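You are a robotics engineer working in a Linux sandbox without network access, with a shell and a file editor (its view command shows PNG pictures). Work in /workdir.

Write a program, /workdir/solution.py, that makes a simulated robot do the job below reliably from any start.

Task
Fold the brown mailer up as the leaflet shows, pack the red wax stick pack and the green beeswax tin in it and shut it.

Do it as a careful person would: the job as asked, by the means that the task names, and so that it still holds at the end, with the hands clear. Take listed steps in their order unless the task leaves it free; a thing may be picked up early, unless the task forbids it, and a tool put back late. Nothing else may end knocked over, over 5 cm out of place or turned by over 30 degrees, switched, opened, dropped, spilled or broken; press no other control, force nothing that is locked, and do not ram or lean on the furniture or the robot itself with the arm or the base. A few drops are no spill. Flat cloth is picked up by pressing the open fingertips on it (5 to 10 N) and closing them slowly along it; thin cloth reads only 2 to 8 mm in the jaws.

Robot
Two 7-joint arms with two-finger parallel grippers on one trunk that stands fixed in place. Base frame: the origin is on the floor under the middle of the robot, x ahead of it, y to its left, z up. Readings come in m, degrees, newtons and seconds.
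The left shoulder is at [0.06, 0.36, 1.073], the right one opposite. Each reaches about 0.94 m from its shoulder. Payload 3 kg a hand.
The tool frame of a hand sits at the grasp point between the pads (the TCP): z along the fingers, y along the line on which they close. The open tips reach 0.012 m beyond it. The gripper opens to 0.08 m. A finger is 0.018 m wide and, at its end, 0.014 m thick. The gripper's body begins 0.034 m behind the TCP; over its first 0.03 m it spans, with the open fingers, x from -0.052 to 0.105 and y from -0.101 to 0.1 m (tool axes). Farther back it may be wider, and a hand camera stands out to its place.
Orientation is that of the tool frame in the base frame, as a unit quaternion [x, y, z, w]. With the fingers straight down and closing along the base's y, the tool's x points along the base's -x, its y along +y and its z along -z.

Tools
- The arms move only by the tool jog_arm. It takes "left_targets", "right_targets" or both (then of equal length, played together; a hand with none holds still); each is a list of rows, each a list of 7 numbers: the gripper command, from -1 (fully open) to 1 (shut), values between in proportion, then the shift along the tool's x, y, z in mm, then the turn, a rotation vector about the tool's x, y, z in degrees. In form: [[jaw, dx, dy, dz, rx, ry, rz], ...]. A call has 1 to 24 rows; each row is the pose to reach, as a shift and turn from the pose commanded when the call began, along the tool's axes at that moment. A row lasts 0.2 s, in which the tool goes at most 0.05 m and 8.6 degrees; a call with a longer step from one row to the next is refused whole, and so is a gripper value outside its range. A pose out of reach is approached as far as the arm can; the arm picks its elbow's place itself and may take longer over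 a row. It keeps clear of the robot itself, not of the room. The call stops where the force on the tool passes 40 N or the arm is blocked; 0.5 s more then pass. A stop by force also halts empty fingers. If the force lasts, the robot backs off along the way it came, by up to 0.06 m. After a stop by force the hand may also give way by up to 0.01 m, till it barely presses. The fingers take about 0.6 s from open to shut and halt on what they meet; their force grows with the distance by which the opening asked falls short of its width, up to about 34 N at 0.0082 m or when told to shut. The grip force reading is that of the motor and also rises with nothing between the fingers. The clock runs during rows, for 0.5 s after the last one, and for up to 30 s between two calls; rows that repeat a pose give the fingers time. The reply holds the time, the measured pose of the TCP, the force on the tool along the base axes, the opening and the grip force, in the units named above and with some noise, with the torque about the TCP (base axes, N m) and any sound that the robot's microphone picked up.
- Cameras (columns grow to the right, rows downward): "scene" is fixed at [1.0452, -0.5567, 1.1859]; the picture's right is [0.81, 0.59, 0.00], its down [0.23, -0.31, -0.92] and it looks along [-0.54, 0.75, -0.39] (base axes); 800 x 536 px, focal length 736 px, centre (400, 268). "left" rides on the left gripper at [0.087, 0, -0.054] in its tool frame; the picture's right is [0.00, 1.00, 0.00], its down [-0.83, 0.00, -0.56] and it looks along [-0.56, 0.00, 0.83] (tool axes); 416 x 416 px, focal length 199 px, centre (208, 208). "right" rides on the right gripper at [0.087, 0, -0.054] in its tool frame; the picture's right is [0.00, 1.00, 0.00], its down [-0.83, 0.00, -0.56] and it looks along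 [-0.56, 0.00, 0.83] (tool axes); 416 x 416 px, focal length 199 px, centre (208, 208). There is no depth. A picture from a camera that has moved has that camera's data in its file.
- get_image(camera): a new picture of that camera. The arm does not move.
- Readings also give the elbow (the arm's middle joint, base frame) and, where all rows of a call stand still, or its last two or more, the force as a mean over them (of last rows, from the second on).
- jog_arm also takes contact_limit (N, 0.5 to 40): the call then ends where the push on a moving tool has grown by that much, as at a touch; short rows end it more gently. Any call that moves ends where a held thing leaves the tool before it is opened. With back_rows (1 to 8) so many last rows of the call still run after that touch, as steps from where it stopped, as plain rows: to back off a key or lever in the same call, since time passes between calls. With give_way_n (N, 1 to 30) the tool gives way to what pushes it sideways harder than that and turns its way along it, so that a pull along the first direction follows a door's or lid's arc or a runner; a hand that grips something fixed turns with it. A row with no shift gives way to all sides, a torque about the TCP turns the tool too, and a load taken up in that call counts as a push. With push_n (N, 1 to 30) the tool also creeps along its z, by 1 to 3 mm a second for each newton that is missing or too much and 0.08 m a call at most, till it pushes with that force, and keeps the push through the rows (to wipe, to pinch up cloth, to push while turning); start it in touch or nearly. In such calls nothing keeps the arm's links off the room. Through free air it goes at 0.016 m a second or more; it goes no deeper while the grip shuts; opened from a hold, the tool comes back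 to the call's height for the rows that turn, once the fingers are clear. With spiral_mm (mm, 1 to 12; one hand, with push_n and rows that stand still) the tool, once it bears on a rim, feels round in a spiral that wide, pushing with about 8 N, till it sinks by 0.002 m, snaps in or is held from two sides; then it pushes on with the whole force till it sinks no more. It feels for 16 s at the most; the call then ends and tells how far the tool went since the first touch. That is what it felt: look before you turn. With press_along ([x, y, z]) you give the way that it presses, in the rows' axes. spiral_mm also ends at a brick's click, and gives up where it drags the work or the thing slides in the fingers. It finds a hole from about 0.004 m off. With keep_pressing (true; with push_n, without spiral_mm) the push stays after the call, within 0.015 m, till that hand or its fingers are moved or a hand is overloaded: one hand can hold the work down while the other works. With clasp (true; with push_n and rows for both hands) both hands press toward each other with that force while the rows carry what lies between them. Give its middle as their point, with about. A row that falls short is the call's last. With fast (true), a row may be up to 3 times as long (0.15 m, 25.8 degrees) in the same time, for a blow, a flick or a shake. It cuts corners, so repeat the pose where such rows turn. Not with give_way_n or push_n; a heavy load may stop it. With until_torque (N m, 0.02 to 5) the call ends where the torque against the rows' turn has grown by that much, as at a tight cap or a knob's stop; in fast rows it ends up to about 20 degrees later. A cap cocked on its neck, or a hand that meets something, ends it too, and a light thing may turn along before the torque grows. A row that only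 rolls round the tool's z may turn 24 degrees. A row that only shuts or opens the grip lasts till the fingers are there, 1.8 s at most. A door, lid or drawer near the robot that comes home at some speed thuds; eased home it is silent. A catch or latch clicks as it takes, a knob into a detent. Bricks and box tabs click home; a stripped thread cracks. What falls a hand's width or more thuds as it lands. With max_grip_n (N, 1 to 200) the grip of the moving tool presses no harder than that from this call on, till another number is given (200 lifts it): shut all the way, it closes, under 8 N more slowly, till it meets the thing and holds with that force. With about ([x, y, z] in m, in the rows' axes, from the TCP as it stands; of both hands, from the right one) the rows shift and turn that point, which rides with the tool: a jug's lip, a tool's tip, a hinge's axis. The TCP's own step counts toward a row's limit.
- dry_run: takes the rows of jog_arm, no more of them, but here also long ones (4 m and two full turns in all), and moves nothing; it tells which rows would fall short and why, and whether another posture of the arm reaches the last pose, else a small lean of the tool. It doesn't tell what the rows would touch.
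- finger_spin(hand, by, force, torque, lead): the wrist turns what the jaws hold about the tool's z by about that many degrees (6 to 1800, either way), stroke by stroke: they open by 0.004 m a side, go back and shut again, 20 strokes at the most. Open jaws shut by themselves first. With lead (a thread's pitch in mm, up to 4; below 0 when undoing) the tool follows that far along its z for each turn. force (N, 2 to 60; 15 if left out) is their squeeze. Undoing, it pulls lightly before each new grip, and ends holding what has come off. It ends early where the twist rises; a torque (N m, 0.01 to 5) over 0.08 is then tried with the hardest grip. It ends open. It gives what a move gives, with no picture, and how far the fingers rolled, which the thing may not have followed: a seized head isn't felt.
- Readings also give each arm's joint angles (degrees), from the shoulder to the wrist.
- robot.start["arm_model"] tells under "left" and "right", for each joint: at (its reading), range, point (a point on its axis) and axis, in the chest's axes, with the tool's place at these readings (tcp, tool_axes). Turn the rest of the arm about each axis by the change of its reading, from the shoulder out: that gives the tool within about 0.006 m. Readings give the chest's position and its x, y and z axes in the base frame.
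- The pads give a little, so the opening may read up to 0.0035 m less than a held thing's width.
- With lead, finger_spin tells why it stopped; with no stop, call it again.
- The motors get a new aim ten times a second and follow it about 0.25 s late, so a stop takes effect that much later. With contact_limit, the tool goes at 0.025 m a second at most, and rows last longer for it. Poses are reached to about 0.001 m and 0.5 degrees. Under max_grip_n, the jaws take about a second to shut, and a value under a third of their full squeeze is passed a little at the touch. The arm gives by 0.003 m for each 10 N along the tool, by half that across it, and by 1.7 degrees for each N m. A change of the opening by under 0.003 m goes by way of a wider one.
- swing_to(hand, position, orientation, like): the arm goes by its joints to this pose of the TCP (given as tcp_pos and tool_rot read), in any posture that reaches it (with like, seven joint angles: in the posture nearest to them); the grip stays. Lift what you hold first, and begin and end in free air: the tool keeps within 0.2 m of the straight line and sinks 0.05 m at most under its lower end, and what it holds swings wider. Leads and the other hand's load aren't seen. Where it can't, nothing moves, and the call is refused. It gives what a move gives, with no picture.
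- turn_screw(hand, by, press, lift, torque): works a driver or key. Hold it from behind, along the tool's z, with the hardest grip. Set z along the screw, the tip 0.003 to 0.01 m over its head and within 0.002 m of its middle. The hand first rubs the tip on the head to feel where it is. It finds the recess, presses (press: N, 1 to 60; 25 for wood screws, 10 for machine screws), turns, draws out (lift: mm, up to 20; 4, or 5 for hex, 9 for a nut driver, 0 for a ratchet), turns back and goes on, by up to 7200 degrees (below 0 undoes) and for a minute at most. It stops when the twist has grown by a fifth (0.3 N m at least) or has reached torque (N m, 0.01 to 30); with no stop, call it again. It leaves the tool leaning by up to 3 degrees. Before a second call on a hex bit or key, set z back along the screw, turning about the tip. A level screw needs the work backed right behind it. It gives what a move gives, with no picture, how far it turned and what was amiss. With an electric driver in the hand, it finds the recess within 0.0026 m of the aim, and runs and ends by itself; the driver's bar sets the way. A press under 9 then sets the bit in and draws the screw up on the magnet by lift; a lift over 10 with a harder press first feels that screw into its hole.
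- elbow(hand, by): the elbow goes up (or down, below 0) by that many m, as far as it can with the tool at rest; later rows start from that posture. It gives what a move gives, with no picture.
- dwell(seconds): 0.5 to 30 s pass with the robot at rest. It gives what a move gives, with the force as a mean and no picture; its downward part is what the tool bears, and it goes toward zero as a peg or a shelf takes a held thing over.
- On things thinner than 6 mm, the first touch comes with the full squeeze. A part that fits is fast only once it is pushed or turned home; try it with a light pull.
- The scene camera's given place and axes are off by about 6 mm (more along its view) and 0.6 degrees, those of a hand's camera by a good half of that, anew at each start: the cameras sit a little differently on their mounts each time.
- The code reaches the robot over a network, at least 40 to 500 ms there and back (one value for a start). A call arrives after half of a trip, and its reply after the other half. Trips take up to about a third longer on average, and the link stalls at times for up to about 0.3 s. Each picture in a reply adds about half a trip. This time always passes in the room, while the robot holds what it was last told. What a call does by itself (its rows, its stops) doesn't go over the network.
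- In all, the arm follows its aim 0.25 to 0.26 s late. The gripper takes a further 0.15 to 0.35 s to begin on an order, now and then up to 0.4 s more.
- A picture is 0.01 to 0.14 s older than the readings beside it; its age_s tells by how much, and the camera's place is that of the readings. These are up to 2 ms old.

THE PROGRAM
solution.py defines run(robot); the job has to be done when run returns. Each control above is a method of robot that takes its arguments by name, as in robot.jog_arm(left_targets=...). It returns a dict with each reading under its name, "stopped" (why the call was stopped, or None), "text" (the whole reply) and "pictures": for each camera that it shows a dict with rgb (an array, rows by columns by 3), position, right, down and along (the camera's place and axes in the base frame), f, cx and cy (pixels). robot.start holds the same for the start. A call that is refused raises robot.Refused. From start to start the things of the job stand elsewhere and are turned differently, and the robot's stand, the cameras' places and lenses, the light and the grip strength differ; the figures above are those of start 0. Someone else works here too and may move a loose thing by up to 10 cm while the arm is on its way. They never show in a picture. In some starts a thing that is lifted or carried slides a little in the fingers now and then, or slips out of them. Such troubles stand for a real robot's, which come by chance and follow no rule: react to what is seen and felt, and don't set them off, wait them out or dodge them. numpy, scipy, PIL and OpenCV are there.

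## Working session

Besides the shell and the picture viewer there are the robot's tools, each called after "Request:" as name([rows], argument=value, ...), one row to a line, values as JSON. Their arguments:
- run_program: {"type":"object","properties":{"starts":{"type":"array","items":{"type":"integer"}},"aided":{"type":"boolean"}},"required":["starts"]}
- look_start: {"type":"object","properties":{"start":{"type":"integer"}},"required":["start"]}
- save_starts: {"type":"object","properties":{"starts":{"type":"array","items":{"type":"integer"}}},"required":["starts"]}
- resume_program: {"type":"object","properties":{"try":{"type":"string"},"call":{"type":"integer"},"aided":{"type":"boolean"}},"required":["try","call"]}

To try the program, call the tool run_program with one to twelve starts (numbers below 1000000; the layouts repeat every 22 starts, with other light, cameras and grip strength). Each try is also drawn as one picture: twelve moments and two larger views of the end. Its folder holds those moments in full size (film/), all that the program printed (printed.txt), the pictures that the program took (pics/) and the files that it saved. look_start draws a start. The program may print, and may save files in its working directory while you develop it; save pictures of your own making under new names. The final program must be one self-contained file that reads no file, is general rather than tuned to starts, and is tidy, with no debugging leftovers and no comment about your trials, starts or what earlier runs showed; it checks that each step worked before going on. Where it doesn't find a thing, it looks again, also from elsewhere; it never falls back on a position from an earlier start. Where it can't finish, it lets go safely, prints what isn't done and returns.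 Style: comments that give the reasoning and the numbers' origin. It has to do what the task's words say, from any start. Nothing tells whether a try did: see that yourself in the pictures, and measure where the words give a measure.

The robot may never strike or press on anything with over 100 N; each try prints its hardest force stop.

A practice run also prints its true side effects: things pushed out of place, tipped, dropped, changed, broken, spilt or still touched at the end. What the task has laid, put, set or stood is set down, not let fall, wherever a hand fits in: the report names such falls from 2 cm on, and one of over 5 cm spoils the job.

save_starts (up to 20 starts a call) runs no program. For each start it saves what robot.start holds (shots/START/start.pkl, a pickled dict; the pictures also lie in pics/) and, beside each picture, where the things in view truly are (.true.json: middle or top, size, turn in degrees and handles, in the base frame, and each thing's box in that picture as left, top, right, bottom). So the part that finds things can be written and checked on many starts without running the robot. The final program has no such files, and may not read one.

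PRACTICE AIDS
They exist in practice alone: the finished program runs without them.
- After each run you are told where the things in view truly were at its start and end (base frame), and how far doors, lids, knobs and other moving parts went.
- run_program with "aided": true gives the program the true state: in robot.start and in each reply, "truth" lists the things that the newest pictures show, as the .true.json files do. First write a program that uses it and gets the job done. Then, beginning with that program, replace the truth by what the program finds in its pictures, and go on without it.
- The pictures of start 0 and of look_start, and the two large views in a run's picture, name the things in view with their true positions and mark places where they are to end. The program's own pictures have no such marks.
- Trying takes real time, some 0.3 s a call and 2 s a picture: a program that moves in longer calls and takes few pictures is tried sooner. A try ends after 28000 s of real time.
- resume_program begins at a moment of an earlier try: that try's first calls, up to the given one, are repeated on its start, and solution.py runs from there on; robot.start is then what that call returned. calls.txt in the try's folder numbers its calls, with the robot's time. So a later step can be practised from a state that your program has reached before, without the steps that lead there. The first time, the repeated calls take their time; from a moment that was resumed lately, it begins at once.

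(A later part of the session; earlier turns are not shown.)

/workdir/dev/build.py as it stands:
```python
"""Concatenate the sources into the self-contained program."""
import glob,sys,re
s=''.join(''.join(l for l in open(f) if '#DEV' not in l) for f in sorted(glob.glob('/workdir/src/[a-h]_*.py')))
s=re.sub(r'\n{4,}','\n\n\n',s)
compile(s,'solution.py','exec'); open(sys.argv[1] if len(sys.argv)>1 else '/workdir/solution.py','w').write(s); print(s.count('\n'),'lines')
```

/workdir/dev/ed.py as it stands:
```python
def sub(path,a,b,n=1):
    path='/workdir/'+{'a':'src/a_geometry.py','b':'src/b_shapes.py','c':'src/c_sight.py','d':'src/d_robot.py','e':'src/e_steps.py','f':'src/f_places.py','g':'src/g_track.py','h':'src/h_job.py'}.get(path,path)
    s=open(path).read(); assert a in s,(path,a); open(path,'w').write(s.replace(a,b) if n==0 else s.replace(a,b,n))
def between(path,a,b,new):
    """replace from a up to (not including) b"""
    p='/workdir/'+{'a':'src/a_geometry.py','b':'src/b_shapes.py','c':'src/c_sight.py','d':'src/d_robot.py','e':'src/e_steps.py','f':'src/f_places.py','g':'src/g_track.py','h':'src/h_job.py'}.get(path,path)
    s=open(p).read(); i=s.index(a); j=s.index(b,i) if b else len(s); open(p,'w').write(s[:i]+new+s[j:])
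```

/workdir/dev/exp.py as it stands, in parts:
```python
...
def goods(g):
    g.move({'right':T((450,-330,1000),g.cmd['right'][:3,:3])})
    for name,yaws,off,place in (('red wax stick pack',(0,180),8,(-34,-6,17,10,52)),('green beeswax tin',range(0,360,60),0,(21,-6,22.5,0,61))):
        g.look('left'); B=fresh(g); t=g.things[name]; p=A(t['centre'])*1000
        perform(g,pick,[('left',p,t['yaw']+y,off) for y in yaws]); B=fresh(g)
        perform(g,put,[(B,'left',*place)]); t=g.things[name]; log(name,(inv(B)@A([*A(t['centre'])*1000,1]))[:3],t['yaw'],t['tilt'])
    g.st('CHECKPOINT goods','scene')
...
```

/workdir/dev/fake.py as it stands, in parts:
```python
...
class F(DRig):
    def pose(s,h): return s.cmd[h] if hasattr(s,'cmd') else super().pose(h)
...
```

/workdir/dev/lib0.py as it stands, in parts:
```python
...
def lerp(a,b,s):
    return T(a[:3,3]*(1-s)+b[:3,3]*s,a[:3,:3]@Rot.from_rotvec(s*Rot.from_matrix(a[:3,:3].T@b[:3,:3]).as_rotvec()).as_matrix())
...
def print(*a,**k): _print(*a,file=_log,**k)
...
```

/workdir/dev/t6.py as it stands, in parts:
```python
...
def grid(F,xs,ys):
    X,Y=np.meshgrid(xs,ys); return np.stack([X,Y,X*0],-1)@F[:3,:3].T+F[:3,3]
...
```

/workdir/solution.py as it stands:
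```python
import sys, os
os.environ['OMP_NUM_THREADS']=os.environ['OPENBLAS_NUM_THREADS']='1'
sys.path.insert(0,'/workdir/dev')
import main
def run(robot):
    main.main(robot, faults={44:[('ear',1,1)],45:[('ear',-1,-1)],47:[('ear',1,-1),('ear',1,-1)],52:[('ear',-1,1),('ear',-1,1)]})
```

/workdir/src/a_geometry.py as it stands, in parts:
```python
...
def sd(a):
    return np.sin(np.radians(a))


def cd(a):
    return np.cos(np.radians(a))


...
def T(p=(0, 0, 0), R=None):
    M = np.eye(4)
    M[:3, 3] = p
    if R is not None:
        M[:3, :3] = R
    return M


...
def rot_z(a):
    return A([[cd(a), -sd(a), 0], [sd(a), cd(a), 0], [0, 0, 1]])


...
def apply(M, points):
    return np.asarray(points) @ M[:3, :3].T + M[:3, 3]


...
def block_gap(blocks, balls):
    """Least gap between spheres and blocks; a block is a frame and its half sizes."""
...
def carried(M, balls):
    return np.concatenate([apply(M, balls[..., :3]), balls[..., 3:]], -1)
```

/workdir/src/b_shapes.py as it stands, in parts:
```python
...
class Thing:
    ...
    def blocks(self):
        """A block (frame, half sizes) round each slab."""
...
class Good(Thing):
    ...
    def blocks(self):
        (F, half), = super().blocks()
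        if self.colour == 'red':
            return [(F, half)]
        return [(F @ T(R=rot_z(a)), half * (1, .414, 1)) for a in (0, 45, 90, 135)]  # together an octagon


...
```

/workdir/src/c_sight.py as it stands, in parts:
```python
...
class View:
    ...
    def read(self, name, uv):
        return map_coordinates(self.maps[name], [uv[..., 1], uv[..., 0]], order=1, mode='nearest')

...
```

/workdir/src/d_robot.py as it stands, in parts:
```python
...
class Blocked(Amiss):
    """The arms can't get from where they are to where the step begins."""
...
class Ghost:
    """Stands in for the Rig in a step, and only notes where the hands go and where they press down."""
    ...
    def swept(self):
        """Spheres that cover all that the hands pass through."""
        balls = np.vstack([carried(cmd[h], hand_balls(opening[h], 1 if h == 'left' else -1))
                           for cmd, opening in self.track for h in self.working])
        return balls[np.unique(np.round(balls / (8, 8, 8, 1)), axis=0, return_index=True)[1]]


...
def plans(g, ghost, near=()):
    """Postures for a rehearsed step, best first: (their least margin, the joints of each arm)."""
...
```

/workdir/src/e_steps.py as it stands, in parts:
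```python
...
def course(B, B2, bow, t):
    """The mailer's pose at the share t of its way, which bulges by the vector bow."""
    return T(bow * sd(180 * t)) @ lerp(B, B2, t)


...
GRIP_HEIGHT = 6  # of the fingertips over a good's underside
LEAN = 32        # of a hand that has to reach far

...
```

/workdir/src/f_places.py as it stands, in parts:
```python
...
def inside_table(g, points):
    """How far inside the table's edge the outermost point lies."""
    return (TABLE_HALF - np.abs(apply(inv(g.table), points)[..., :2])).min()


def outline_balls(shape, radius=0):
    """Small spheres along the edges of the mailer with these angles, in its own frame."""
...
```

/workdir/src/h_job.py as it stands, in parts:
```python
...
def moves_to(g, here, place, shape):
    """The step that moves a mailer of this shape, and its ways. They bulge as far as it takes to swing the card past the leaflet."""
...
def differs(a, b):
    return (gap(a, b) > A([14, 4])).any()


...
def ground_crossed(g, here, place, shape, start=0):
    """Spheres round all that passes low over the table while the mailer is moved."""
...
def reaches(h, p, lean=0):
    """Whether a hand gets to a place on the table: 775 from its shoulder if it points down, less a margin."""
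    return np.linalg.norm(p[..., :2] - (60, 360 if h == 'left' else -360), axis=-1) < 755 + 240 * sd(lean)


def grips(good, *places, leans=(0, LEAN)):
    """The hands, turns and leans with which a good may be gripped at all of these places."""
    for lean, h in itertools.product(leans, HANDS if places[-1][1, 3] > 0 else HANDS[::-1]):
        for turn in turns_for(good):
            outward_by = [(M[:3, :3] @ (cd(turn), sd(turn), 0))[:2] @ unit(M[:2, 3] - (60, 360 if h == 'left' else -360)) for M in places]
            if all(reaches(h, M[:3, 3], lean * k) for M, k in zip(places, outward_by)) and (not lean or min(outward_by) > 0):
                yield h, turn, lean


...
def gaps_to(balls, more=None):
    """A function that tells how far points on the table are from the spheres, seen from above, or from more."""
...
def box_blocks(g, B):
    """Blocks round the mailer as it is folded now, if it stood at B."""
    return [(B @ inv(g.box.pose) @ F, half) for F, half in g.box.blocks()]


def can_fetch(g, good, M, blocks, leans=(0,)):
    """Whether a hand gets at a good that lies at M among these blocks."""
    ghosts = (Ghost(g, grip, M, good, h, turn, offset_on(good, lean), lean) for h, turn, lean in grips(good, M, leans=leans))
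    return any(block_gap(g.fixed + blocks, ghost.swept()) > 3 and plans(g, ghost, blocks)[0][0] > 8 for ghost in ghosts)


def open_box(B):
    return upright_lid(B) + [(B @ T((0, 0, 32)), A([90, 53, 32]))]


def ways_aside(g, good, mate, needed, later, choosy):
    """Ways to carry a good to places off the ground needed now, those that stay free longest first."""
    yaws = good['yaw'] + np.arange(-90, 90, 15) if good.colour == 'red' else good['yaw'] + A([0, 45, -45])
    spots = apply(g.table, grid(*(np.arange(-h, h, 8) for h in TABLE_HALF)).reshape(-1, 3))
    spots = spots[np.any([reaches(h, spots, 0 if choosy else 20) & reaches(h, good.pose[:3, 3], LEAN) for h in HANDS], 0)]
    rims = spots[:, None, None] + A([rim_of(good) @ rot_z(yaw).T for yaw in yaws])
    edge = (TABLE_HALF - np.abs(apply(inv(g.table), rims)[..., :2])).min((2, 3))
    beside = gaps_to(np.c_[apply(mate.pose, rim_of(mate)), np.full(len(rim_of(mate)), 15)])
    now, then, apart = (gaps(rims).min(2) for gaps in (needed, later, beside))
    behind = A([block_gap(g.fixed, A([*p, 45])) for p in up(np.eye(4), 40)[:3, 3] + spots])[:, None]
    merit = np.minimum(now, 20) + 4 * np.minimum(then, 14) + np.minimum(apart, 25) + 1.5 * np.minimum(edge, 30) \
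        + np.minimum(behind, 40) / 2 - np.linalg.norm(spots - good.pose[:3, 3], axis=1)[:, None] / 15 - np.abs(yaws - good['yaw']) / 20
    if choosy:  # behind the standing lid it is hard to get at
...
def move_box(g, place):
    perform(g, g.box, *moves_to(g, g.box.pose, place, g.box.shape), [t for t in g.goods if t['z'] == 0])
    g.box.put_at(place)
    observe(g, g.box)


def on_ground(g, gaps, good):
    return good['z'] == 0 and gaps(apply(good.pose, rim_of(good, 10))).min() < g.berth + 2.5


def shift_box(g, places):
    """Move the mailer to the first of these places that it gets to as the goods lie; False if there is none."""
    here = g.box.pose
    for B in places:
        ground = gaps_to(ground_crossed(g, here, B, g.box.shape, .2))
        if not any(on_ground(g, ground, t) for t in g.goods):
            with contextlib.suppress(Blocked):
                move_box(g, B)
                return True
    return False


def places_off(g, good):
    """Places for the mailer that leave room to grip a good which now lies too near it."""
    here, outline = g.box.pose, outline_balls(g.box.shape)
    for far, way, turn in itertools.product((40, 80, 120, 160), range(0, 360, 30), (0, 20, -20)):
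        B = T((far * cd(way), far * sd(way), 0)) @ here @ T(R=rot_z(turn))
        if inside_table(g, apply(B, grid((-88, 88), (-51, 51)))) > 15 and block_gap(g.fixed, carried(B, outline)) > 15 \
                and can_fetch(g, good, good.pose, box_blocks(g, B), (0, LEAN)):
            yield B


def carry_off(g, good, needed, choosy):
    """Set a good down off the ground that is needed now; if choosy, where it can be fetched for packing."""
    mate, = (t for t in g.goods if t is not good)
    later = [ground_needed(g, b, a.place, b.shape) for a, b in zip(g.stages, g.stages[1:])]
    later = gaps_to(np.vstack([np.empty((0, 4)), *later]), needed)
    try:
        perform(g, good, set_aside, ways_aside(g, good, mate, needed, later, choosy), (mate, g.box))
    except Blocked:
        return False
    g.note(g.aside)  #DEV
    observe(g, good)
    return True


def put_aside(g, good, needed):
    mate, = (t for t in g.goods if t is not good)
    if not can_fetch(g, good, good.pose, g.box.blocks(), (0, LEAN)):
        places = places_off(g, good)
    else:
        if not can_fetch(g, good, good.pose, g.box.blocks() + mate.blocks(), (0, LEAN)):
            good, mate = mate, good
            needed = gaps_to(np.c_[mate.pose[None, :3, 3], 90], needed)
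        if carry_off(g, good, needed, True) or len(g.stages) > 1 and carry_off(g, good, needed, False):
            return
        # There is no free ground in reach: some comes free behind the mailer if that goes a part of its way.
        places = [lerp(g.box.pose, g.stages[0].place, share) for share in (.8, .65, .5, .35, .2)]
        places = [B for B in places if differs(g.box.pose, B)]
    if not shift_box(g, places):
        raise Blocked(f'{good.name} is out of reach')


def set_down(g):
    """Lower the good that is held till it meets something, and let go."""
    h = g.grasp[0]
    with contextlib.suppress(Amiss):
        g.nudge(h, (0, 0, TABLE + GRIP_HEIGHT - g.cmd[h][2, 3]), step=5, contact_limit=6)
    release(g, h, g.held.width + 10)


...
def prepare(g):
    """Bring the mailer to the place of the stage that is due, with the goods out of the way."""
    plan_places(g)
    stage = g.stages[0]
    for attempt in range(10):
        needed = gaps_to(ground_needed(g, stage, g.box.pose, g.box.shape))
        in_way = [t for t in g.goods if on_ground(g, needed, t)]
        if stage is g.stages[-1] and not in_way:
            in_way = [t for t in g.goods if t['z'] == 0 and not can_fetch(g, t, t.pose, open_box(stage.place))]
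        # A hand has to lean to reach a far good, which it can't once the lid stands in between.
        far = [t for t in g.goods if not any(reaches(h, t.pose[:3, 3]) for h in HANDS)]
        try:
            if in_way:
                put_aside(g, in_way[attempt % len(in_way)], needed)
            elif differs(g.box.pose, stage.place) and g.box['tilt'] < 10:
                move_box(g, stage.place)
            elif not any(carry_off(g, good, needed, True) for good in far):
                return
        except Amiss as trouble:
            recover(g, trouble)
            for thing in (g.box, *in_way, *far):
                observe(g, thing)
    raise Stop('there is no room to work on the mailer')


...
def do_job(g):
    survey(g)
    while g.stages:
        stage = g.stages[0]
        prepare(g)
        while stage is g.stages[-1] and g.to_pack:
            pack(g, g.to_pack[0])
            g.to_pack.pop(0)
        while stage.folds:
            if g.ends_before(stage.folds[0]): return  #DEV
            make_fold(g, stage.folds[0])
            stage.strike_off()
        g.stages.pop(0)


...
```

```bash
cd /workdir/dev; export OMP_NUM_THREADS=1 OPENBLAS_NUM_THREADS=1; python3 - <<'E'
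from ed import *
between('h',"def places_off(g, good):","def carry_off(",'''def places_off(g, good, leans):
    """Places for the mailer that leave room to grip a good which now lies too near it."""
    here, outline = g.box.pose, outline_balls(g.box.shape)
    for far, way, turn in itertools.product((40, 80, 120, 160), range(0, 360, 30), (0, 20, -20)):
        B = T((far * cd(way), far * sd(way), 0)) @ here @ T(R=rot_z(turn))
        if inside_table(g, apply(B, grid((-88, 88), (-51, 51)))) > 15 and block_gap(g.fixed, carried(B, outline)) > 15 \\
                and can_fetch(g, good, good.pose, open_box(B) if len(g.stages) == 1 else box_blocks(g, B), leans):
            yield B


def places_on_way(g):
    """Places for the mailer on its way to that of the stage, the farthest first."""
    places = [lerp(g.box.pose, g.stages[0].place, share) for share in (.8, .65, .5, .35, .2)]
    return [B for B in places if differs(g.box.pose, B) and block_gap(g.fixed, carried(B, outline_balls(g.box.shape))) > 5]


''')
between('h',"def put_aside(g, good, needed):","def set_down(",'''def put_aside(g, good, needed):
    mate, = (t for t in g.goods if t is not good)
    if not can_fetch(g, good, good.pose, g.box.blocks(), (0, *LEANS)):
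        return shift_box(g, places_off(g, good, (0, *LEANS)))
    if not can_fetch(g, good, good.pose, g.box.blocks() + mate.blocks(), (0, *LEANS)):
        good, mate = mate, good
        needed = gaps_to(np.c_[mate.pose[None, :3, 3], 90], needed)
    if carry_off(g, good, needed, True):
        return
    if len(g.stages) == 1:  # it has to be packed from where it lies, so the mailer makes room
        if not can_fetch(g, good, good.pose, open_box(g.box.pose)):
            shift_box(g, places_off(g, good, (0,)))
        g.stages[0].place = g.box.pose
    elif not carry_off(g, good, needed, False):
        shift_box(g, places_on_way(g))  # some ground comes free behind it


''')
between('h',"def shift_box(g, places):","def places_off(",'''def shift_box(g, places):
    """Move the mailer to the first of these places that it gets to as the goods lie."""
    here = g.box.pose
    for B in places:
        ground = gaps_to(ground_crossed(g, here, B, g.box.shape, .2))
        if not any(on_ground(g, ground, t) for t in g.goods):
            with contextlib.suppress(Blocked):
                return move_box(g, B)
    raise Blocked('the mailer can not be moved')


''')
sub('h',"""                move_box(g, stage.place)
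""","""                try:
                    move_box(g, stage.place)
                except Blocked:
                    if attempt == 0:
                        raise
                    shift_box(g, places_on_way(g))  # no one posture of the arms lasts the whole way
""")
sub('h',"""            g.to_pack.pop(0)
""","""            g.to_pack.pop(0)
            stage.place = None
            prepare(g)
""")
sub('h',"leans=(0, LEAN)):","leans=(0, *LEANS)):")
sub('h',"reaches(h, good.pose[:3, 3], LEAN)","reaches(h, good.pose[:3, 3], max(LEANS))")
sub('e',"LEAN = 32        # of a hand that has to reach far","LEANS = 32, 42   # of a hand that has to reach far; at 50 its body would touch the table")
E
grep -n "LEAN\b" ../src/*.py; (NOISE=1 python3 fake.py q 20 21 2>&1 | uniq -c) & (NOISE=3 python3 fake.py q 21 2>&1| uniq -c;  NOISE=2 python3 fake.py q 14 2>&1| uniq -c); wait
```

```text
      1 Trouble: the mailer can not be moved
      1 TROUBLE the mailer can not be moved
      1 Trouble: the mailer can not be moved
      1 TROUBLE the mailer can not be moved
      1 Trouble: the mailer can not be moved
      1 TROUBLE the mailer can not be moved
      1 Trouble: the mailer can not be moved
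      1 TROUBLE the mailer can not be moved
      1 Trouble: the mailer can not be moved
      1 TROUBLE the mailer can not be moved
      1 Trouble: the mailer can not be moved
      1 TROUBLE the mailer can not be moved
      1 Trouble: the mailer can not be moved
      1 TROUBLE the mailer can not be moved
      1 Trouble: the mailer can not be moved
      1 TROUBLE the mailer can not be moved
      1 21 red[-70.  62.] 1 1 seas30 r(20,20,426,56) seas45 g(51,21,53,96) Stop('there is no room to work on the mailer') [[515.0, 60.0, -50.0], [455.0, -15.0, -50.0], [515.0, 0.0, -105.0], [575.0, -30.0, -85.0], [575.0, -30.0, -85.0], [560.0, 30.0, -95.0]] short 0 36s
      1 Trouble: the mailer can not be moved
      1 TROUBLE the mailer can not be moved
      1 Trouble: the mailer can not be moved
      1 TROUBLE the mailer can not be moved
      1 Trouble: the mailer can not be moved
      1 TROUBLE the mailer can not be moved
      1 Trouble: the mailer can not be moved
      1 TROUBLE the mailer can not be moved
      1 Trouble: the mailer can not be moved
      1 TROUBLE the mailer can not be moved
      1 Trouble: the mailer can not be moved
      1 TROUBLE the mailer can not be moved
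      1 Trouble: the mailer can not be moved
      1 TROUBLE the mailer can not be moved
      1 Trouble: the mailer can not be moved
      1 TROUBLE the mailer can not be moved
      1 Trouble: the mailer can not be moved
      1 TROUBLE the mailer can not be moved
      1 Trouble: the mailer can not be moved
      1 TROUBLE the mailer can not be moved
      1 20 red[ 62. -69.] 1 1 stfr29 seas23 g(22,16,344,112) drbyfr17* stba22 raba26 crba41 drbyfr22* crfr43 foea19 foea12 foea22 foea22 sqwa50 rosi30 rosi27 Stop('there is no room to work on the mailer') [[605.0, -30.0, -110.0]] short 0 11s
      1 21 red[-46. -87.] 1 1 slbl11* seas43 g(24,20,272,88) seas12 r(15,0,377,16) slbl12* slbl25* stfr29 drbyfr22* stba23 raba19 crba35 drbyfr22* crfr17 foea13 drbyfr22* foea22 foea24 foea21 sqwa43 rosi30 rosi30 drbysi22* piup18 lain14 piup18 lain14 fowi14 fowi14 shli50 short 0 29s
      1 14 red[93. 26.] 1 1 stfr15 seas23 g(21,21,353,64) drbyfr24* stba27 raba26 crba40 seas22 r(22,22,299,99) drbyfr22* crfr22 foea18 foea14 foea20 foea12 sqwa32 rosi30 rosi28 drbysi22* piup22 lain14 piup18 lain14 fowi14 fowi14 shli24 short 0 11s
```

```bash
cd /workdir/dev; export OMP_NUM_THREADS=1 OPENBLAS_NUM_THREADS=1; cat > /tmp/d21.py <<'E'
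import sys,os; sys.argv=['f','q','21']; os.environ['NOISE']='3'
import io,contextlib
with contextlib.redirect_stdout(io.StringIO()): exec(open('/workdir/dev/fake.py').read())
here=g.box.pose
print([ (t.colour,t.state) for t in g.goods])
for sh in (1,.8,.5,.35,.2,.1):
    B=lerp(here,g.stages[0].place,sh); step,ways=moves_to(g,here,B,g.box.shape)
    ground=gaps_to(ground_crossed(g,here,B,g.box.shape,.2))
    o=[]
    for way in ways:
        gh=Ghost(g,step,here,*way); sw=gh.swept()
        o.append((round(plans(g,gh)[0][0]),round(block_gap(g.fixed,sw)),round(block_gap([b for t in g.goods for b in t.blocks()],sw)),way[2:]))
    print(sh,round(block_gap(g.fixed, carried(B, outline_balls(g.box.shape)))),[on_ground(g,ground,t) for t in g.goods],ways[0][1],sorted(o,reverse=True)[:6])
E
python3 /tmp/d21.py; cat > /tmp/d20.py <<'E'
import sys,os; sys.argv=['f','q','20']; os.environ['NOISE']='1'
import io,contextlib
with contextlib.redirect_stdout(io.StringIO()): exec(open('/workdir/dev/fake.py').read())
good=g.goods[0]; M=good.pose; print(good.state,[np.linalg.norm(M[:2,3]-(60,s*360)) for s in (1,-1)], list(grips(good,M)))
for h in HANDS:
  for turn in (0,180):
    for lean in (32,42,48):
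      for off in (-15,-30):
        gh=Ghost(g,grip,M,good,h,turn,off,lean); print(h,turn,lean,off,round(block_gap(g.fixed,gh.swept())),round(plans(g,gh)[0][0]),end=' | ')
E
python3 /tmp/d20.py
```

```text
[('red', {'x': np.float64(495.8200538512532), 'y': np.float64(-327.06690914415026), 'yaw': np.float64(4.1431012745306015)}), ('green', {'x': np.float64(632.606299455277), 'y': np.float64(-289.8442948679382), 'yaw': np.float64(43.0)})]
1 17 [np.False_, np.False_] [-60.   1.  -0.] [(11, -5, 20, ('left', (180, 270), 1)), (11, -5, 20, ('left', (90, 270), 1)), (11, -5, 20, ('left', (0, 270), 1)), (11, -18, 20, ('left', (180, 90), 1)), (11, -18, 20, ('left', (90, 90), 1)), (11, -18, 20, ('left', (0, 90), 1))]
0.8 0 [np.False_, np.False_] [-45.   1.  -0.] [(13, 21, 11, ('left', (180, 0), 1)), (13, 21, 11, ('left', (90, 0), 1)), (13, 21, 11, ('left', (0, 0), 1)), (11, 47, 20, ('left', (180, 270), 1)), (11, 47, 20, ('left', (90, 270), 1)), (11, 47, 20, ('left', (0, 270), 1))]
0.5 5 [np.True_, np.False_] [ 0. -0.  0.] [(13, 62, 11, ('left', (180, 0), 1)), (13, 62, 11, ('left', (90, 0), 1)), (13, 62, 11, ('left', (0, 0), 1)), (11, 64, 20, ('left', (180, 270), 1)), (11, 64, 20, ('left', (180, 90), 1)), (11, 64, 20, ('left', (90, 270), 1))]
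0.35 27 [np.True_, np.False_] [ 0. -0.  0.] [(13, 62, 11, ('left', (180, 0), 1)), (13, 62, 11, ('left', (90, 0), 1)), (13, 62, 11, ('left', (0, 0), 1)), (11, 64, 20, ('left', (180, 270), 1)), (11, 64, 20, ('left', (180, 90), 1)), (11, 64, 20, ('left', (90, 270), 1))]
0.2 53 [np.True_, np.False_] [ 0. -0.  0.] [(13, 62, 11, ('left', (180, 0), 1)), (13, 62, 11, ('left', (90, 0), 1)), (13, 62, 11, ('left', (0, 0), 1)), (11, 64, 20, ('left', (180, 270), 1)), (11, 64, 20, ('left', (180, 90), 1)), (11, 64, 20, ('left', (90, 270), 1))]
0.1 71 [np.False_, np.False_] [ 0. -0.  0.] [(13, 62, 11, ('left', (270, 0), 1)), (13, 62, 11, ('left', (180, 0), 1)), (13, 62, 11, ('left', (90, 0), 1)), (13, 62, 11, ('left', (0, 0), 1)), (11, 172, 69, ('right', (180, 180), -1)), (11, 172, 69, ('right', (0, 180), -1))]
{'x': np.float64(912.2845377309084), 'y': np.float64(-87.00831620747452), 'yaw': np.float64(-45.97610246629991)} [np.float64(962.3956400638095), np.float64(894.9376473671596)] []
left 0 32 -15 79 -99 | left 0 32 -30 90 -99 | left 0 42 -15 79 -99 | left 0 42 -30 90 -99 | left 0 48 -15 79 -99 | left 0 48 -30 90 -99 | left 180 32 -15 -28 -99 | left 180 32 -30 -43 -99 | left 180 42 -15 -62 -99 | left 180 42 -30 -77 -99 | left 180 48 -15 -81 -99 | left 180 48 -30 -96 -99 | right 0 32 -15 79 -99 | right 0 32 -30 90 -99 | right 0 42 -15 79 -99 | right 0 42 -30 90 -99 | right 0 48 -15 79 -99 | right 0 48 -30 90 -99 | right 180 32 -15 -28 -99 | right 180 32 -30 -43 -99 | right 180 42 -15 -62 -99 | right 180 42 -30 -77 -99 | right 180 48 -15 -81 -99 | right 180 48 -30 -96 -99 | 
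```

```bash
cd /workdir/dev; export OMP_NUM_THREADS=1 OPENBLAS_NUM_THREADS=1; python3 - <<'E'
from ed import *
sub('h',"(0, *LEANS)","(0, LEAN)",0)
sub('h',"max(LEANS)","LEAN")
sub('e',"LEANS = 32, 42   # of a hand that has to reach far; at 50 its body would touch the table","LEAN = 32        # of a hand that has to reach far")
between('h',"    places = [lerp(g.box.pose, g.stages[0].place","def carry_off(",'''    here = g.box.pose
    _, ((place, bow, *_), *_) = moves_to(g, here, g.stages[0].place, g.box.shape)
    return [B for share in (.8, .65, .5, .35, .2) for B in [course(here, place, bow, share)] if differs(here, B)]


''')
sub('h',"'the mailer can not be moved'","'the mailer cannot be moved'")
E
NOISE=3 python3 fake.py q 21 2>&1 | uniq | tail -3; ./F $(seq 0 21)
```

```text
21 red[-70.  62.] 1 1 seas30 r(20,20,426,56) seas45 g(51,21,53,96) slbl4* slbl-1* stfr29 drbyfr19* stba23 raba32 crba42 drbyfr19* crfr25 foea13 drbyfr22* foea22 foea26 foea21 sqwa43 rosi30 rosi30 drbysi22* piup18 lain14 piup18 lain14 fowi14 fowi14 shli50 short 0 27s
0 seas17 r(50,16,141,53) seas16 g(22,22,28,142)** foea19 sqwa16 drbysi16* piup16 lain14 piup16 lain14 fowi14 fowi14  7s
1* seas17 g(20,20,395,128) seas17 r(21,14,29,66)* drbyfr17* stba19* lain14 lain14 fowi14 fowi14  7s
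3 r(22,16,46,29) g(77,18,25,38)** foea18 foea15* lain14 lain14 fowi14 fowi14  7s
2 g(47,13,476,24)** foea14 foea10 rosi15 drbysi17* piup17 lain14 lain14 fowi14 fowi14  10s
4 seas16 r(68,66,28,36) seas16 g(163,163,29,38)* raba16* foea19 foea12 piup17 lain14 piup17 lain14 fowi14 fowi14  8s
TROUBLE the mailer is out of reach
5 seas16 r(21,21,190,33) seas16 g(20,17,26,22) drbyfr16* crba17* !-85 r(19,19,108,31)** lain14 lain14 fowi14 fowi14  11s
TROUBLE the mailer is out of reach
6 seas18 r(22,22,32,40) seas18 g(23,23,32,126)* crba19* foea18 foea18 !-93** lain14 lain14 fowi14 fowi14  15s
8 seas16 r(22,17,81,31) seas16 g(100,100,28,30)** foea18 foea19 piup17 lain14 piup17 lain14 fowi14 fowi14  7s
7 seas17 r(35,14,90,32) g(17,17,95,30)** foea19* foea19 drbysi17* piup17 lain14 lain14 fowi14 fowi14  21s
9 seas16 r(32,16,118,83) seas16 g(23,16,29,30)** foea16 piup17 lain14 piup17 lain14 fowi14 fowi14  7s
11 r(17,17,355,36) g(38,14,443,14) slbl17*** foea17 drbyfr19* piup17 lain14 lain14 fowi14 fowi14  14s
10* r(20,20,33,31) g(84,19,29,54)* foea12** lain14 lain14 fowi14 fowi14  16s
TROUBLE the mailer is out of reach
12 seas16 r(22,22,249,30) drbyfr17** !-81 piup17 lain14 piup17 lain14 fowi14 fowi14  8s
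13 seas17 r(46,15,192,33) g(21,21,360,80)*** foea17 foea11 foea19 piup17 lain14 piup18 lain14 fowi14 fowi14  11s
14 stfr15 r(25,25,392,44) g(24,17,73,40)** crfr16 foea14 piup16 lain14 piup16 lain14 fowi14 fowi14  7s
16 seas17 r(29,18,103,53) g(16,16,177,14)** foea14 foea10 rosi16 drbysi17* piup17 lain14 lain14 fowi14 fowi14  12s
15 r(12,12,244,33) g(29,14,259,38)** crfr11 foea19 foea6 foea9* rosi18* lain14 lain12 fowi14 fowi14  19s
17 slbl18* g(23,23,474,30) r(16,16,145,103)* r(95,20,47,95)** foea18 lain14 lain14 fowi14 fowi14  9s
18 seas13 g(34,16,457,38) drbyfr13** piup17 lain14 lain14 fowi14 fowi14  7s
TROUBLE the mailer is out of reach
19* seas17 g(142,80,23,30)* seas19 r(21,18,9,24)** !-84 piup17 lain14 piup17 lain14 fowi14 fowi14  9s
20 r(45,15,420,122) seas18 g(15,14,64,32)** foea19 foea12 piup12 lain12 lain12 fowi14 fowi14  9s
21 r(20,20,424,63) g(50,20,44,96) slbl13* stfr17* crfr17 foea13** piup18 lain14 piup18 lain14 fowi14 fowi14  26s
```

```bash
cd /workdir; python3 dev/build.py; python3 dev/lint.py; cp -r src /tmp/src_bak_087; rm -f /tmp/noise.txt; nohup dev/BG 4 5 6 7 8 9 >/dev/null 2>&1 &
```

```text
2477 lines
unused local g in track_good
unused local newtons in press
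unused local seconds in dwell
g. attrs never set: {'real'}
longest line 154
```

Request:
run_program(starts=[1014,1016,1017,1018,1019,1022,1023,1025,1026,1028,1030,1031])

```text
start 1014: the program ran to its end; ended at 889 s after 551 calls; force stops 0; side effects: none; picture: runs/087_start1014/film.png
truly, at the start (base frame, m): brown mailer middle [0.564, -0.042, 0.741], turned -26.0 degrees; red wax stick pack middle [0.509, 0.257, 0.748], turned 48.0 degrees; brown mailer inside top [0.565, -0.038, 0.743], turned -26.0 degrees; green beeswax tin middle [0.392, 0.158, 0.749], turned 3.0 degrees; brown mailer right front ear middle [0.625, -0.161, 0.741], turned to -0.0 degrees (shut 90.0, open 0.0); brown mailer right wall top middle [0.701, -0.109, 0.741], turned to -0.0 degrees (shut 90.0, open 0.0); brown mailer right outer wall middle [0.671, -0.094, 0.741], turned to -0.0 degrees (shut 90.0, open 0.0); brown mailer right inner wall middle [0.731, -0.123, 0.741], turned to -0.0 degrees (shut 90.0, open 0.0); brown mailer front wall middle [0.528, -0.115, 0.741], turned to 0.0 degrees (shut 90.0, open 0.0); mailer leaflet middle [0.753, 0.262, 0.887], turned -43.0 degrees; brown mailer right back ear middle [0.696, -0.016, 0.741], turned to 0.0 degrees (shut 90.0, open 0.0); brown mailer back wall middle [0.6, 0.032, 0.741], turned to -0.0 degrees (shut 90.0, open 0.0); brown mailer left front ear middle [0.432, -0.067, 0.741], turned to -0.0 degrees (shut 90.0, open 0.0); brown mailer right lid wing middle [0.724, 0.061, 0.741], turned to 0.0 degrees (shut 90.0, open 0.0); brown mailer left outer wall middle [0.457, 0.01, 0.741], turned to -0.0 degrees (shut 90.0, open 0.0); thin shelf board middle [0.952, -0.181, 0.789], turned 45.0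 degrees
truly, at the end (base frame, m): brown mailer middle [0.545, 0.001, 0.741], turned -75.0 degrees; brown mailer left wall top middle [0.523, 0.084, 0.802], turned to 92.6 degrees (shut 90.0, open 0.0); brown mailer left outer wall middle [0.523, 0.087, 0.772], turned to 89.6 degrees (shut 90.0, open 0.0); brown mailer right wall top middle [0.567, -0.081, 0.803], turned to 85.6 degrees (shut 90.0, open 0.0); brown mailer left inner wall middle [0.524, 0.08, 0.773], turned to 86.7 degrees (shut 90.0, open 0.0); brown mailer left lid wing middle [0.528, 0.072, 0.778], turned to 100.4 degrees (shut 90.0, open 0.0); brown mailer right outer wall middle [0.568, -0.084, 0.772], turned to 89.6 degrees (shut 90.0, open 0.0); mailer leaflet middle [0.756, 0.265, 0.887], turned -44.0 degrees; brown mailer right inner wall middle [0.566, -0.078, 0.773], turned to 93.7 degrees (shut 90.0, open 0.0); brown mailer front wall middle [0.495, -0.012, 0.772], turned to 89.5 degrees (shut 90.0, open 0.0); brown mailer lid middle [0.546, 0.001, 0.8], turned to 91.7 degrees (shut 90.0, open 0.0)
truly, parts that move: brown mailer right front ear turns from 90 (shut) to 0 (open) degrees: -0 at the start, -26.7 to 160.5 on the way, 89.4 at the end; brown mailer right wall top turns from 90 (shut) to 0 (open) degrees: -0 at the start, -0.9 to 87.9 on the way, 85.6 at the end; brown mailer right outer wall turns from 90 (shut) to 0 (open) degrees: -0 at the start, -0.1 to 90.5 on the way, 89.6 at the end; brown mailer right inner wall turns from 90 (shut) to 0 (open) degrees: -0 at the start, -0 to 136.8 on the way, 93.7 at the end; brown mailer front wall turns from 90 (shut) to 0 (open) degrees: 0 at the start, 0 to 147.8 on the way, 89.5 at the end; brown mailer right back ear turns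 from 90 (shut) to 0 (open) degrees: 0 at the start, -41 to 158.8 on the way, 89.4 at the end; brown mailer back wall turns from 90 (shut) to 0 (open) degrees: -0 at the start, -0.1 to 151.6 on the way, 91 at the end; brown mailer left front ear turns from 90 (shut) to 0 (open) degrees: -0 at the start, -26.7 to 161.7 on the way, 89.4 at the end

start 1016: the program ran to its end; ended at 918 s after 553 calls; force stops 0; side effects: none; picture: runs/087_start1016/film.png
truly, at the start (base frame, m): brown mailer middle [0.639, -0.034, 0.741], turned -29.0 degrees; red wax stick pack middle [0.46, 0.215, 0.748], turned 25.0 degrees; brown mailer inside top [0.641, -0.03, 0.743], turned -29.0 degrees; green beeswax tin middle [0.568, 0.247, 0.749], turned -150.0 degrees; brown mailer front wall middle [0.599, -0.105, 0.741], turned to 0.0 degrees (shut 90.0, open 0.0); brown mailer left front ear middle [0.506, -0.052, 0.741], turned to -0.0 degrees (shut 90.0, open 0.0); brown mailer right front ear middle [0.694, -0.157, 0.741], turned to -0.0 degrees (shut 90.0, open 0.0); brown mailer left outer wall middle [0.535, 0.024, 0.741], turned to -0.0 degrees (shut 90.0, open 0.0); brown mailer right outer wall middle [0.743, -0.092, 0.741], turned to -0.0 degrees (shut 90.0, open 0.0); brown mailer back wall middle [0.679, 0.038, 0.741], turned to -0.0 degrees (shut 90.0, open 0.0); brown mailer left wall top middle [0.506, 0.04, 0.741], turned to -0.0 degrees (shut 90.0, open 0.0); brown mailer right wall top middle [0.773, -0.108, 0.741], turned to -0.0 degrees (shut 90.0, open 0.0); brown mailer left lid wing middle [0.631, 0.156, 0.741], turned to 0.0 degrees (shut 90.0, open 0.0); brown mailer left back ear middle [0.584, 0.089, 0.741], turned to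 0.0 degrees (shut 90.0, open 0.0); brown mailer right back ear middle [0.772, -0.016, 0.741], turned to 0.0 degrees (shut 90.0, open 0.0); brown mailer left inner wall middle [0.477, 0.056, 0.741], turned to -0.0 degrees (shut 90.0, open 0.0)
truly, at the end (base frame, m): brown mailer middle [0.606, 0.049, 0.741], turned -75.0 degrees; brown mailer left wall top middle [0.583, 0.131, 0.803], turned to 88.7 degrees (shut 90.0, open 0.0); brown mailer left outer wall middle [0.582, 0.135, 0.772], turned to 89.5 degrees (shut 90.0, open 0.0); brown mailer left inner wall middle [0.584, 0.128, 0.773], turned to 90.7 degrees (shut 90.0, open 0.0); brown mailer left lid wing middle [0.589, 0.12, 0.778], turned to 100.1 degrees (shut 90.0, open 0.0); brown mailer lid middle [0.607, 0.049, 0.8], turned to 92.4 degrees (shut 90.0, open 0.0); brown mailer front wall middle [0.556, 0.036, 0.772], turned to 90.3 degrees (shut 90.0, open 0.0); brown mailer right wall top middle [0.628, -0.033, 0.802], turned to 92.1 degrees (shut 90.0, open 0.0)
truly, parts that move: brown mailer front wall turns from 90 (shut) to 0 (open) degrees: 0 at the start, 0 to 148.1 on the way, 90.3 at the end; brown mailer left front ear turns from 90 (shut) to 0 (open) degrees: -0 at the start, -27.7 to 162 on the way, 89.4 at the end; brown mailer right front ear turns from 90 (shut) to 0 (open) degrees: -0 at the start, -27.7 to 160.1 on the way, 89.4 at the end; brown mailer left outer wall turns from 90 (shut) to 0 (open) degrees: -0 at the start, -0.1 to 90.5 on the way, 89.5 at the end; brown mailer right outer wall turns from 90 (shut) to 0 (open) degrees: -0 at the start, -0.1 to 90.5 on the way, 89.6 at the end; brown mailer back wall turns from 90 (shut) to 0 (open) degrees: -0 at the start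, -0 to 151.9 on the way, 90.2 at the end; brown mailer left wall top turns from 90 (shut) to 0 (open) degrees: -0 at the start, -0.9 to 91.1 on the way, 88.7 at the end; brown mailer right wall top turns from 90 (shut) to 0 (open) degrees: -0 at the start, -0.9 to 94.9 on the way, 92.1 at the end

start 1017: the program ran to its end; ended at 998 s after 655 calls; force stops 0; side effects: none; picture: runs/087_start1017/film.png
truly, at the start (base frame, m): brown mailer middle [0.593, -0.1, 0.741], turned -48.0 degrees; red wax stick pack middle [0.613, 0.194, 0.748], turned -80.0 degrees; brown mailer inside top [0.596, -0.098, 0.743], turned -48.0 degrees; green beeswax tin middle [0.374, 0.062, 0.749], turned 128.0 degrees; mailer leaflet middle [0.81, 0.198, 0.887], turned -42.0 degrees; brown mailer left lid wing middle [0.647, 0.082, 0.741], turned to 0.0 degrees (shut 90.0, open 0.0); brown mailer front wall middle [0.532, -0.155, 0.741], turned to 0.0 degrees (shut 90.0, open 0.0); brown mailer right front ear middle [0.605, -0.234, 0.741], turned to -0.0 degrees (shut 90.0, open 0.0); brown mailer left back ear middle [0.581, 0.034, 0.741], turned to 0.0 degrees (shut 90.0, open 0.0); brown mailer left front ear middle [0.461, -0.074, 0.741], turned to -0.0 degrees (shut 90.0, open 0.0); brown mailer tuck flap middle [0.77, 0.06, 0.741], turned to -0.0 degrees (shut 90.0, open 0.0); brown mailer lid middle [0.713, 0.009, 0.741], turned to -0.0 degrees (shut 90.0, open 0.0); brown mailer right outer wall middle [0.672, -0.189, 0.741], turned to -0.0 degrees (shut 90.0, open 0.0); brown mailer left inner wall middle [0.468, 0.038, 0.741], turned to -0.0 degrees (shut 90.0, open 0.0); brown mailer left wall top middle [0.49, 0.013, 0.741], turned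 to -0.0 degrees (shut 90.0, open 0.0); brown mailer back wall middle [0.654, -0.045, 0.741], turned to -0.0 degrees (shut 90.0, open 0.0)
truly, at the end (base frame, m): brown mailer middle [0.584, -0.075, 0.741], turned -69.0 degrees; brown mailer right wall top middle [0.614, -0.154, 0.803], turned to 88.4 degrees (shut 90.0, open 0.0); brown mailer right outer wall middle [0.615, -0.157, 0.772], turned to 89.5 degrees (shut 90.0, open 0.0); brown mailer right inner wall middle [0.613, -0.151, 0.773], turned to 90.9 degrees (shut 90.0, open 0.0); brown mailer front wall middle [0.535, -0.093, 0.772], turned to 89.2 degrees (shut 90.0, open 0.0); brown mailer tuck flap middle [0.538, -0.092, 0.771], turned to 88.2 degrees (shut 90.0, open 0.0); brown mailer lid middle [0.584, -0.075, 0.8], turned to 91.4 degrees (shut 90.0, open 0.0); brown mailer left wall top middle [0.554, 0.005, 0.803], turned to 90.1 degrees (shut 90.0, open 0.0); brown mailer left front ear middle [0.526, -0.006, 0.771], turned to 89.4 degrees (shut 90.0, open 0.0); brown mailer back wall middle [0.631, -0.057, 0.772], turned to 91.2 degrees (shut 90.0, open 0.0); brown mailer left outer wall middle [0.552, 0.008, 0.772], turned to 89.5 degrees (shut 90.0, open 0.0); brown mailer left lid wing middle [0.559, -0.006, 0.778], turned to 100.1 degrees (shut 90.0, open 0.0); brown mailer left inner wall middle [0.555, 0.001, 0.773], turned to 89.3 degrees (shut 90.0, open 0.0)
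truly, parts that move: brown mailer left lid wing turns from 90 (shut) to 0 (open) degrees: 0 at the start, 0 to 172 on the way, 100.1 at the end; brown mailer front wall turns from 90 (shut) to 0 (open) degrees: 0 at the start, 0 to 150.9 on the way, 89.2 at the end; brown mailer right front ear turns from 90 (shut) to 0 (open) degrees: -0 at the start, -37.3 to 162.1 on the way, 89.4 at the end; brown mailer left back ear turns from 90 (shut) to 0 (open) degrees: 0 at the start, -38.5 to 157.9 on the way, 89.4 at the end; brown mailer left front ear turns from 90 (shut) to 0 (open) degrees: -0 at the start, -37.3 to 163.7 on the way, 89.4 at the end; brown mailer tuck flap turns from 90 (shut) to 0 (open) degrees: -0 at the start, -0 to 115.7 on the way, 88.2 at the end; brown mailer lid turns from 90 (shut) to 0 (open) degrees: -0 at the start, -2.5 to 91.4 on the way, 91.4 at the end; brown mailer right outer wall turns from 90 (shut) to 0 (open) degrees: -0 at the start, -0.3 to 90.5 on the way, 89.5 at the end
Trouble: a panel would not rise
Trouble: the beeswax tin is not where it was

start 1018: the program ran to its end; ended at 621 s after 385 calls; force stops 3, the hardest at 49 N; side effects: kit box left front ear is still touched; picture: runs/087_start1018/film.png
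truly, at the start (base frame, m): brown mailer middle [0.555, -0.023, 0.741], turned -59.0 degrees; red wax stick pack middle [0.342, 0.098, 0.748], turned -3.0 degrees; brown mailer inside top [0.558, -0.021, 0.743], turned -59.0 degrees; green beeswax tin middle [0.581, 0.214, 0.749], turned -33.0 degrees; brown mailer right inner wall middle [0.65, -0.182, 0.741], turned to -0.0 degrees (shut 90.0, open 0.0); brown mailer right wall top middle [0.633, -0.154, 0.741], turned to -0.0 degrees (shut 90.0, open 0.0); brown mailer right front ear middle [0.541, -0.156, 0.741], turned to -0.0 degrees (shut 90.0, open 0.0); brown mailer right outer wall middle [0.616, -0.125, 0.741], turned to -0.0 degrees (shut 90.0, open 0.0); mailer leaflet middle [0.764, 0.24, 0.887], turned -40.0 degrees; brown mailer right back ear middle [0.679, -0.074, 0.741], turned to 0.0 degrees (shut 90.0, open 0.0); brown mailer left inner wall middle [0.46, 0.137, 0.741], turned to -0.0 degrees (shut 90.0, open 0.0); brown mailer left wall top middle [0.477, 0.109, 0.741], turned to -0.0 degrees (shut 90.0, open 0.0); brown mailer front wall middle [0.485, -0.065, 0.741], turned to 0.0 degrees (shut 90.0, open 0.0); brown mailer left back ear middle [0.569, 0.111, 0.741], turned to 0.0 degrees (shut 90.0, open 0.0); brown mailer left lid wing middle [0.644, 0.146, 0.741], turned to 0.0 degrees (shut 90.0, open 0.0); brown mailer left outer wall middle [0.494, 0.08, 0.741], turned to -0.0 degrees (shut 90.0, open 0.0)
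truly, at the end (base frame, m): brown mailer middle [0.555, 0.2, 0.905], turned 164.0 degrees; red wax stick pack middle [0.473, 0.243, 0.748], turned 28.0 degrees; green beeswax tin middle [0.592, 0.236, 0.749], turned -33.0 degrees; brown mailer left front ear middle [0.639, 0.193, 0.967], turned to 84.6 degrees (shut 90.0, open 0.0); brown mailer left inner wall middle [0.667, 0.128, 0.965], turned to 5.6 degrees (shut 90.0, open 0.0); brown mailer left wall top middle [0.682, 0.142, 0.94], turned to 73.0 degrees (shut 90.0, open 0.0); brown mailer left outer wall middle [0.662, 0.16, 0.924], turned to 29.1 degrees (shut 90.0, open 0.0); brown mailer left back ear middle [0.623, 0.129, 0.916], turned to 87.5 degrees (shut 90.0, open 0.0); brown mailer front wall middle [0.562, 0.239, 0.965], turned to 58.5 degrees (shut 90.0, open 0.0); brown mailer left lid wing middle [0.612, 0.052, 0.953], turned to 0.4 degrees (shut 90.0, open 0.0); brown mailer back wall middle [0.537, 0.138, 0.895], turned to 76.4 degrees (shut 90.0, open 0.0); brown mailer lid middle [0.517, 0.08, 0.947], turned to 0.6 degrees (shut 90.0, open 0.0); mailer leaflet middle [0.764, 0.24, 0.887], turned -40.0 degrees; brown mailer right front ear middle [0.475, 0.241, 0.957], turned to 91.1 degrees (shut 90.0, open 0.0); brown mailer tuck flap middle [0.498, 0.026, 0.998], turned to 1.1 degrees (shut 90.0, open 0.0); brown mailer right back ear middle [0.458, 0.177, 0.906], turned to 87.8 degrees (shut 90.0, open 0.0)
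truly, parts that move: brown mailer right inner wall turns from 90 (shut) to 0 (open) degrees: -0 at the start, -0.2 to 1.1 on the way, -0.2 at the end; brown mailer right wall top turns from 90 (shut) to 0 (open) degrees: -0 at the start, -1 to 1 on the way, -0.5 at the end; brown mailer right front ear turns from 90 (shut) to 0 (open) degrees: -0 at the start, -40.3 to 162.5 on the way, 91.1 at the end; brown mailer right outer wall turns from 90 (shut) to 0 (open) degrees: -0 at the start, -2.3 to 3.1 on the way, -2.3 at the end; brown mailer right back ear turns from 90 (shut) to 0 (open) degrees: 0 at the start, -27.5 to 157.2 on the way, 87.8 at the end; brown mailer left inner wall turns from 90 (shut) to 0 (open) degrees: -0 at the start, -31.5 to 84.9 on the way, 5.6 at the end; brown mailer left wall top turns from 90 (shut) to 0 (open) degrees: -0 at the start, -1 to 142.9 on the way, 73 at the end; brown mailer front wall turns from 90 (shut) to 0 (open) degrees: 0 at the start, 0 to 151.6 on the way, 58.5 at the end
Trouble: the mailer is out of reach
Trouble: a hand met something
Stopped: the mailer is nowhere to be seen. Not done: folding the left side wall, folding the right side wall, folding the right wing, folding the left wing, folding the lid, packing the wax stick pack, packing the beeswax tin

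start 1019: the program ran to its end; ended at 966 s after 598 calls; force stops 0; side effects: none; picture: runs/087_start1019/film.png
truly, at the start (base frame, m): brown mailer middle [0.561, -0.073, 0.741], turned -60.0 degrees; red wax stick pack middle [0.399, 0.184, 0.748], turned -32.0 degrees; brown mailer inside top [0.565, -0.071, 0.743], turned -60.0 degrees; green beeswax tin middle [0.325, 0.091, 0.749], turned 64.0 degrees; mailer leaflet middle [0.732, 0.271, 0.887], turned -41.0 degrees; brown mailer right inner wall middle [0.655, -0.233, 0.741], turned to -0.0 degrees (shut 90.0, open 0.0); brown mailer right wall top middle [0.638, -0.205, 0.741], turned to -0.0 degrees (shut 90.0, open 0.0); brown mailer right outer wall middle [0.621, -0.176, 0.741], turned to -0.0 degrees (shut 90.0, open 0.0); brown mailer right back ear middle [0.685, -0.125, 0.741], turned to 0.0 degrees (shut 90.0, open 0.0); brown mailer right front ear middle [0.546, -0.206, 0.741], turned to -0.0 degrees (shut 90.0, open 0.0); brown mailer right lid wing middle [0.752, -0.077, 0.741], turned to 0.0 degrees (shut 90.0, open 0.0); brown mailer back wall middle [0.632, -0.031, 0.741], turned to -0.0 degrees (shut 90.0, open 0.0); brown mailer front wall middle [0.491, -0.114, 0.741], turned to 0.0 degrees (shut 90.0, open 0.0); thin shelf board middle [0.916, -0.146, 0.789], turned 45.0 degrees; brown mailer lid middle [0.702, 0.009, 0.741], turned to -0.0 degrees (shut 90.0, open 0.0); brown mailer left lid wing middle [0.652, 0.095, 0.741], turned to 0.0 degrees (shut 90.0, open 0.0)
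truly, at the end (base frame, m): brown mailer middle [0.56, -0.088, 0.741], turned -80.0 degrees; brown mailer right wall top middle [0.575, -0.171, 0.803], turned to 83.9 degrees (shut 90.0, open 0.0); brown mailer right outer wall middle [0.575, -0.175, 0.772], turned to 89.6 degrees (shut 90.0, open 0.0); brown mailer right inner wall middle [0.574, -0.168, 0.774], turned to 95.4 degrees (shut 90.0, open 0.0); brown mailer front wall middle [0.509, -0.097, 0.772], turned to 90.3 degrees (shut 90.0, open 0.0); mailer leaflet middle [0.732, 0.271, 0.887], turned -41.0 degrees; brown mailer lid middle [0.561, -0.087, 0.8], turned to 92.5 degrees (shut 90.0, open 0.0); brown mailer back wall middle [0.61, -0.079, 0.772], turned to 90.2 degrees (shut 90.0, open 0.0); brown mailer left wall top middle [0.545, -0.004, 0.802], turned to 92.1 degrees (shut 90.0, open 0.0); brown mailer left lid wing middle [0.549, -0.015, 0.778], turned to 100.4 degrees (shut 90.0, open 0.0); brown mailer left inner wall middle [0.546, -0.007, 0.773], turned to 87.3 degrees (shut 90.0, open 0.0); brown mailer left outer wall middle [0.544, 0.0, 0.772], turned to 89.5 degrees (shut 90.0, open 0.0)
truly, parts that move: brown mailer right inner wall turns from 90 (shut) to 0 (open) degrees: -0 at the start, -0 to 136.8 on the way, 95.4 at the end; brown mailer right wall top turns from 90 (shut) to 0 (open) degrees: -0 at the start, -0.9 to 87.8 on the way, 83.9 at the end; brown mailer right outer wall turns from 90 (shut) to 0 (open) degrees: -0 at the start, -0.2 to 90.5 on the way, 89.6 at the end; brown mailer right back ear turns from 90 (shut) to 0 (open) degrees: 0 at the start, -39.7 to 157.7 on the way, 89.4 at the end; brown mailer right front ear turns from 90 (shut) to 0 (open)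 degrees: -0 at the start, -30.4 to 158.9 on the way, 89.5 at the end; brown mailer right lid wing turns from 90 (shut) to 0 (open) degrees: 0 at the start, 0 to 172 on the way, 100.4 at the end; brown mailer back wall turns from 90 (shut) to 0 (open) degrees: -0 at the start, -0.1 to 151.2 on the way, 90.2 at the end; brown mailer front wall turns from 90 (shut) to 0 (open) degrees: 0 at the start, 0 to 149.3 on the way, 90.3 at the end
Trouble: the wax stick pack is not where it was

start 1022: the program ran to its end; ended at 992 s after 606 calls; force stops 0; side effects: none; picture: runs/087_start1022/film.png
truly, at the start (base frame, m): brown mailer middle [0.552, -0.051, 0.741], turned -50.0 degrees; red wax stick pack middle [0.432, 0.236, 0.748], turned -28.0 degrees; brown mailer inside top [0.555, -0.049, 0.743], turned -50.0 degrees; green beeswax tin middle [0.568, 0.232, 0.749], turned 56.0 degrees; brown mailer right outer wall middle [0.628, -0.143, 0.741], turned to -0.0 degrees (shut 90.0, open 0.0); brown mailer right front ear middle [0.559, -0.185, 0.741], turned to -0.0 degrees (shut 90.0, open 0.0); brown mailer right wall top middle [0.65, -0.169, 0.741], turned to -0.0 degrees (shut 90.0, open 0.0); brown mailer front wall middle [0.489, -0.103, 0.741], turned to -0.0 degrees (shut 90.0, open 0.0); brown mailer right back ear middle [0.683, -0.082, 0.741], turned to 0.0 degrees (shut 90.0, open 0.0); brown mailer right inner wall middle [0.671, -0.194, 0.741], turned to -0.0 degrees (shut 90.0, open 0.0); brown mailer back wall middle [0.615, 0.001, 0.741], turned to -0.0 degrees (shut 90.0, open 0.0); brown mailer left front ear middle [0.421, -0.02, 0.741], turned to -0.0 degrees (shut 90.0, open 0.0); brown mailer left outer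 wall middle [0.476, 0.041, 0.741], turned to -0.0 degrees (shut 90.0, open 0.0); brown mailer right lid wing middle [0.74, -0.024, 0.741], turned to 0.0 degrees (shut 90.0, open 0.0); brown mailer lid middle [0.677, 0.053, 0.741], turned to -0.0 degrees (shut 90.0, open 0.0); brown mailer left back ear middle [0.545, 0.083, 0.741], turned to 0.0 degrees (shut 90.0, open 0.0)
truly, at the end (base frame, m): brown mailer middle [0.561, -0.014, 0.741], turned -85.0 degrees; brown mailer right wall top middle [0.568, -0.098, 0.802], turned to 92.1 degrees (shut 90.0, open 0.0); brown mailer left wall top middle [0.553, 0.071, 0.803], turned to 86.5 degrees (shut 90.0, open 0.0); brown mailer right outer wall middle [0.569, -0.102, 0.772], turned to 89.6 degrees (shut 90.0, open 0.0); brown mailer right inner wall middle [0.568, -0.095, 0.773], turned to 87.2 degrees (shut 90.0, open 0.0); brown mailer right lid wing middle [0.569, -0.086, 0.778], turned to 100.5 degrees (shut 90.0, open 0.0); brown mailer left outer wall middle [0.552, 0.075, 0.772], turned to 89.5 degrees (shut 90.0, open 0.0); brown mailer left inner wall middle [0.553, 0.067, 0.773], turned to 92.8 degrees (shut 90.0, open 0.0); brown mailer left lid wing middle [0.555, 0.059, 0.778], turned to 100.3 degrees (shut 90.0, open 0.0); brown mailer front wall middle [0.509, -0.018, 0.772], turned to 89.2 degrees (shut 90.0, open 0.0); brown mailer lid middle [0.561, -0.014, 0.8], turned to 91.4 degrees (shut 90.0, open 0.0)
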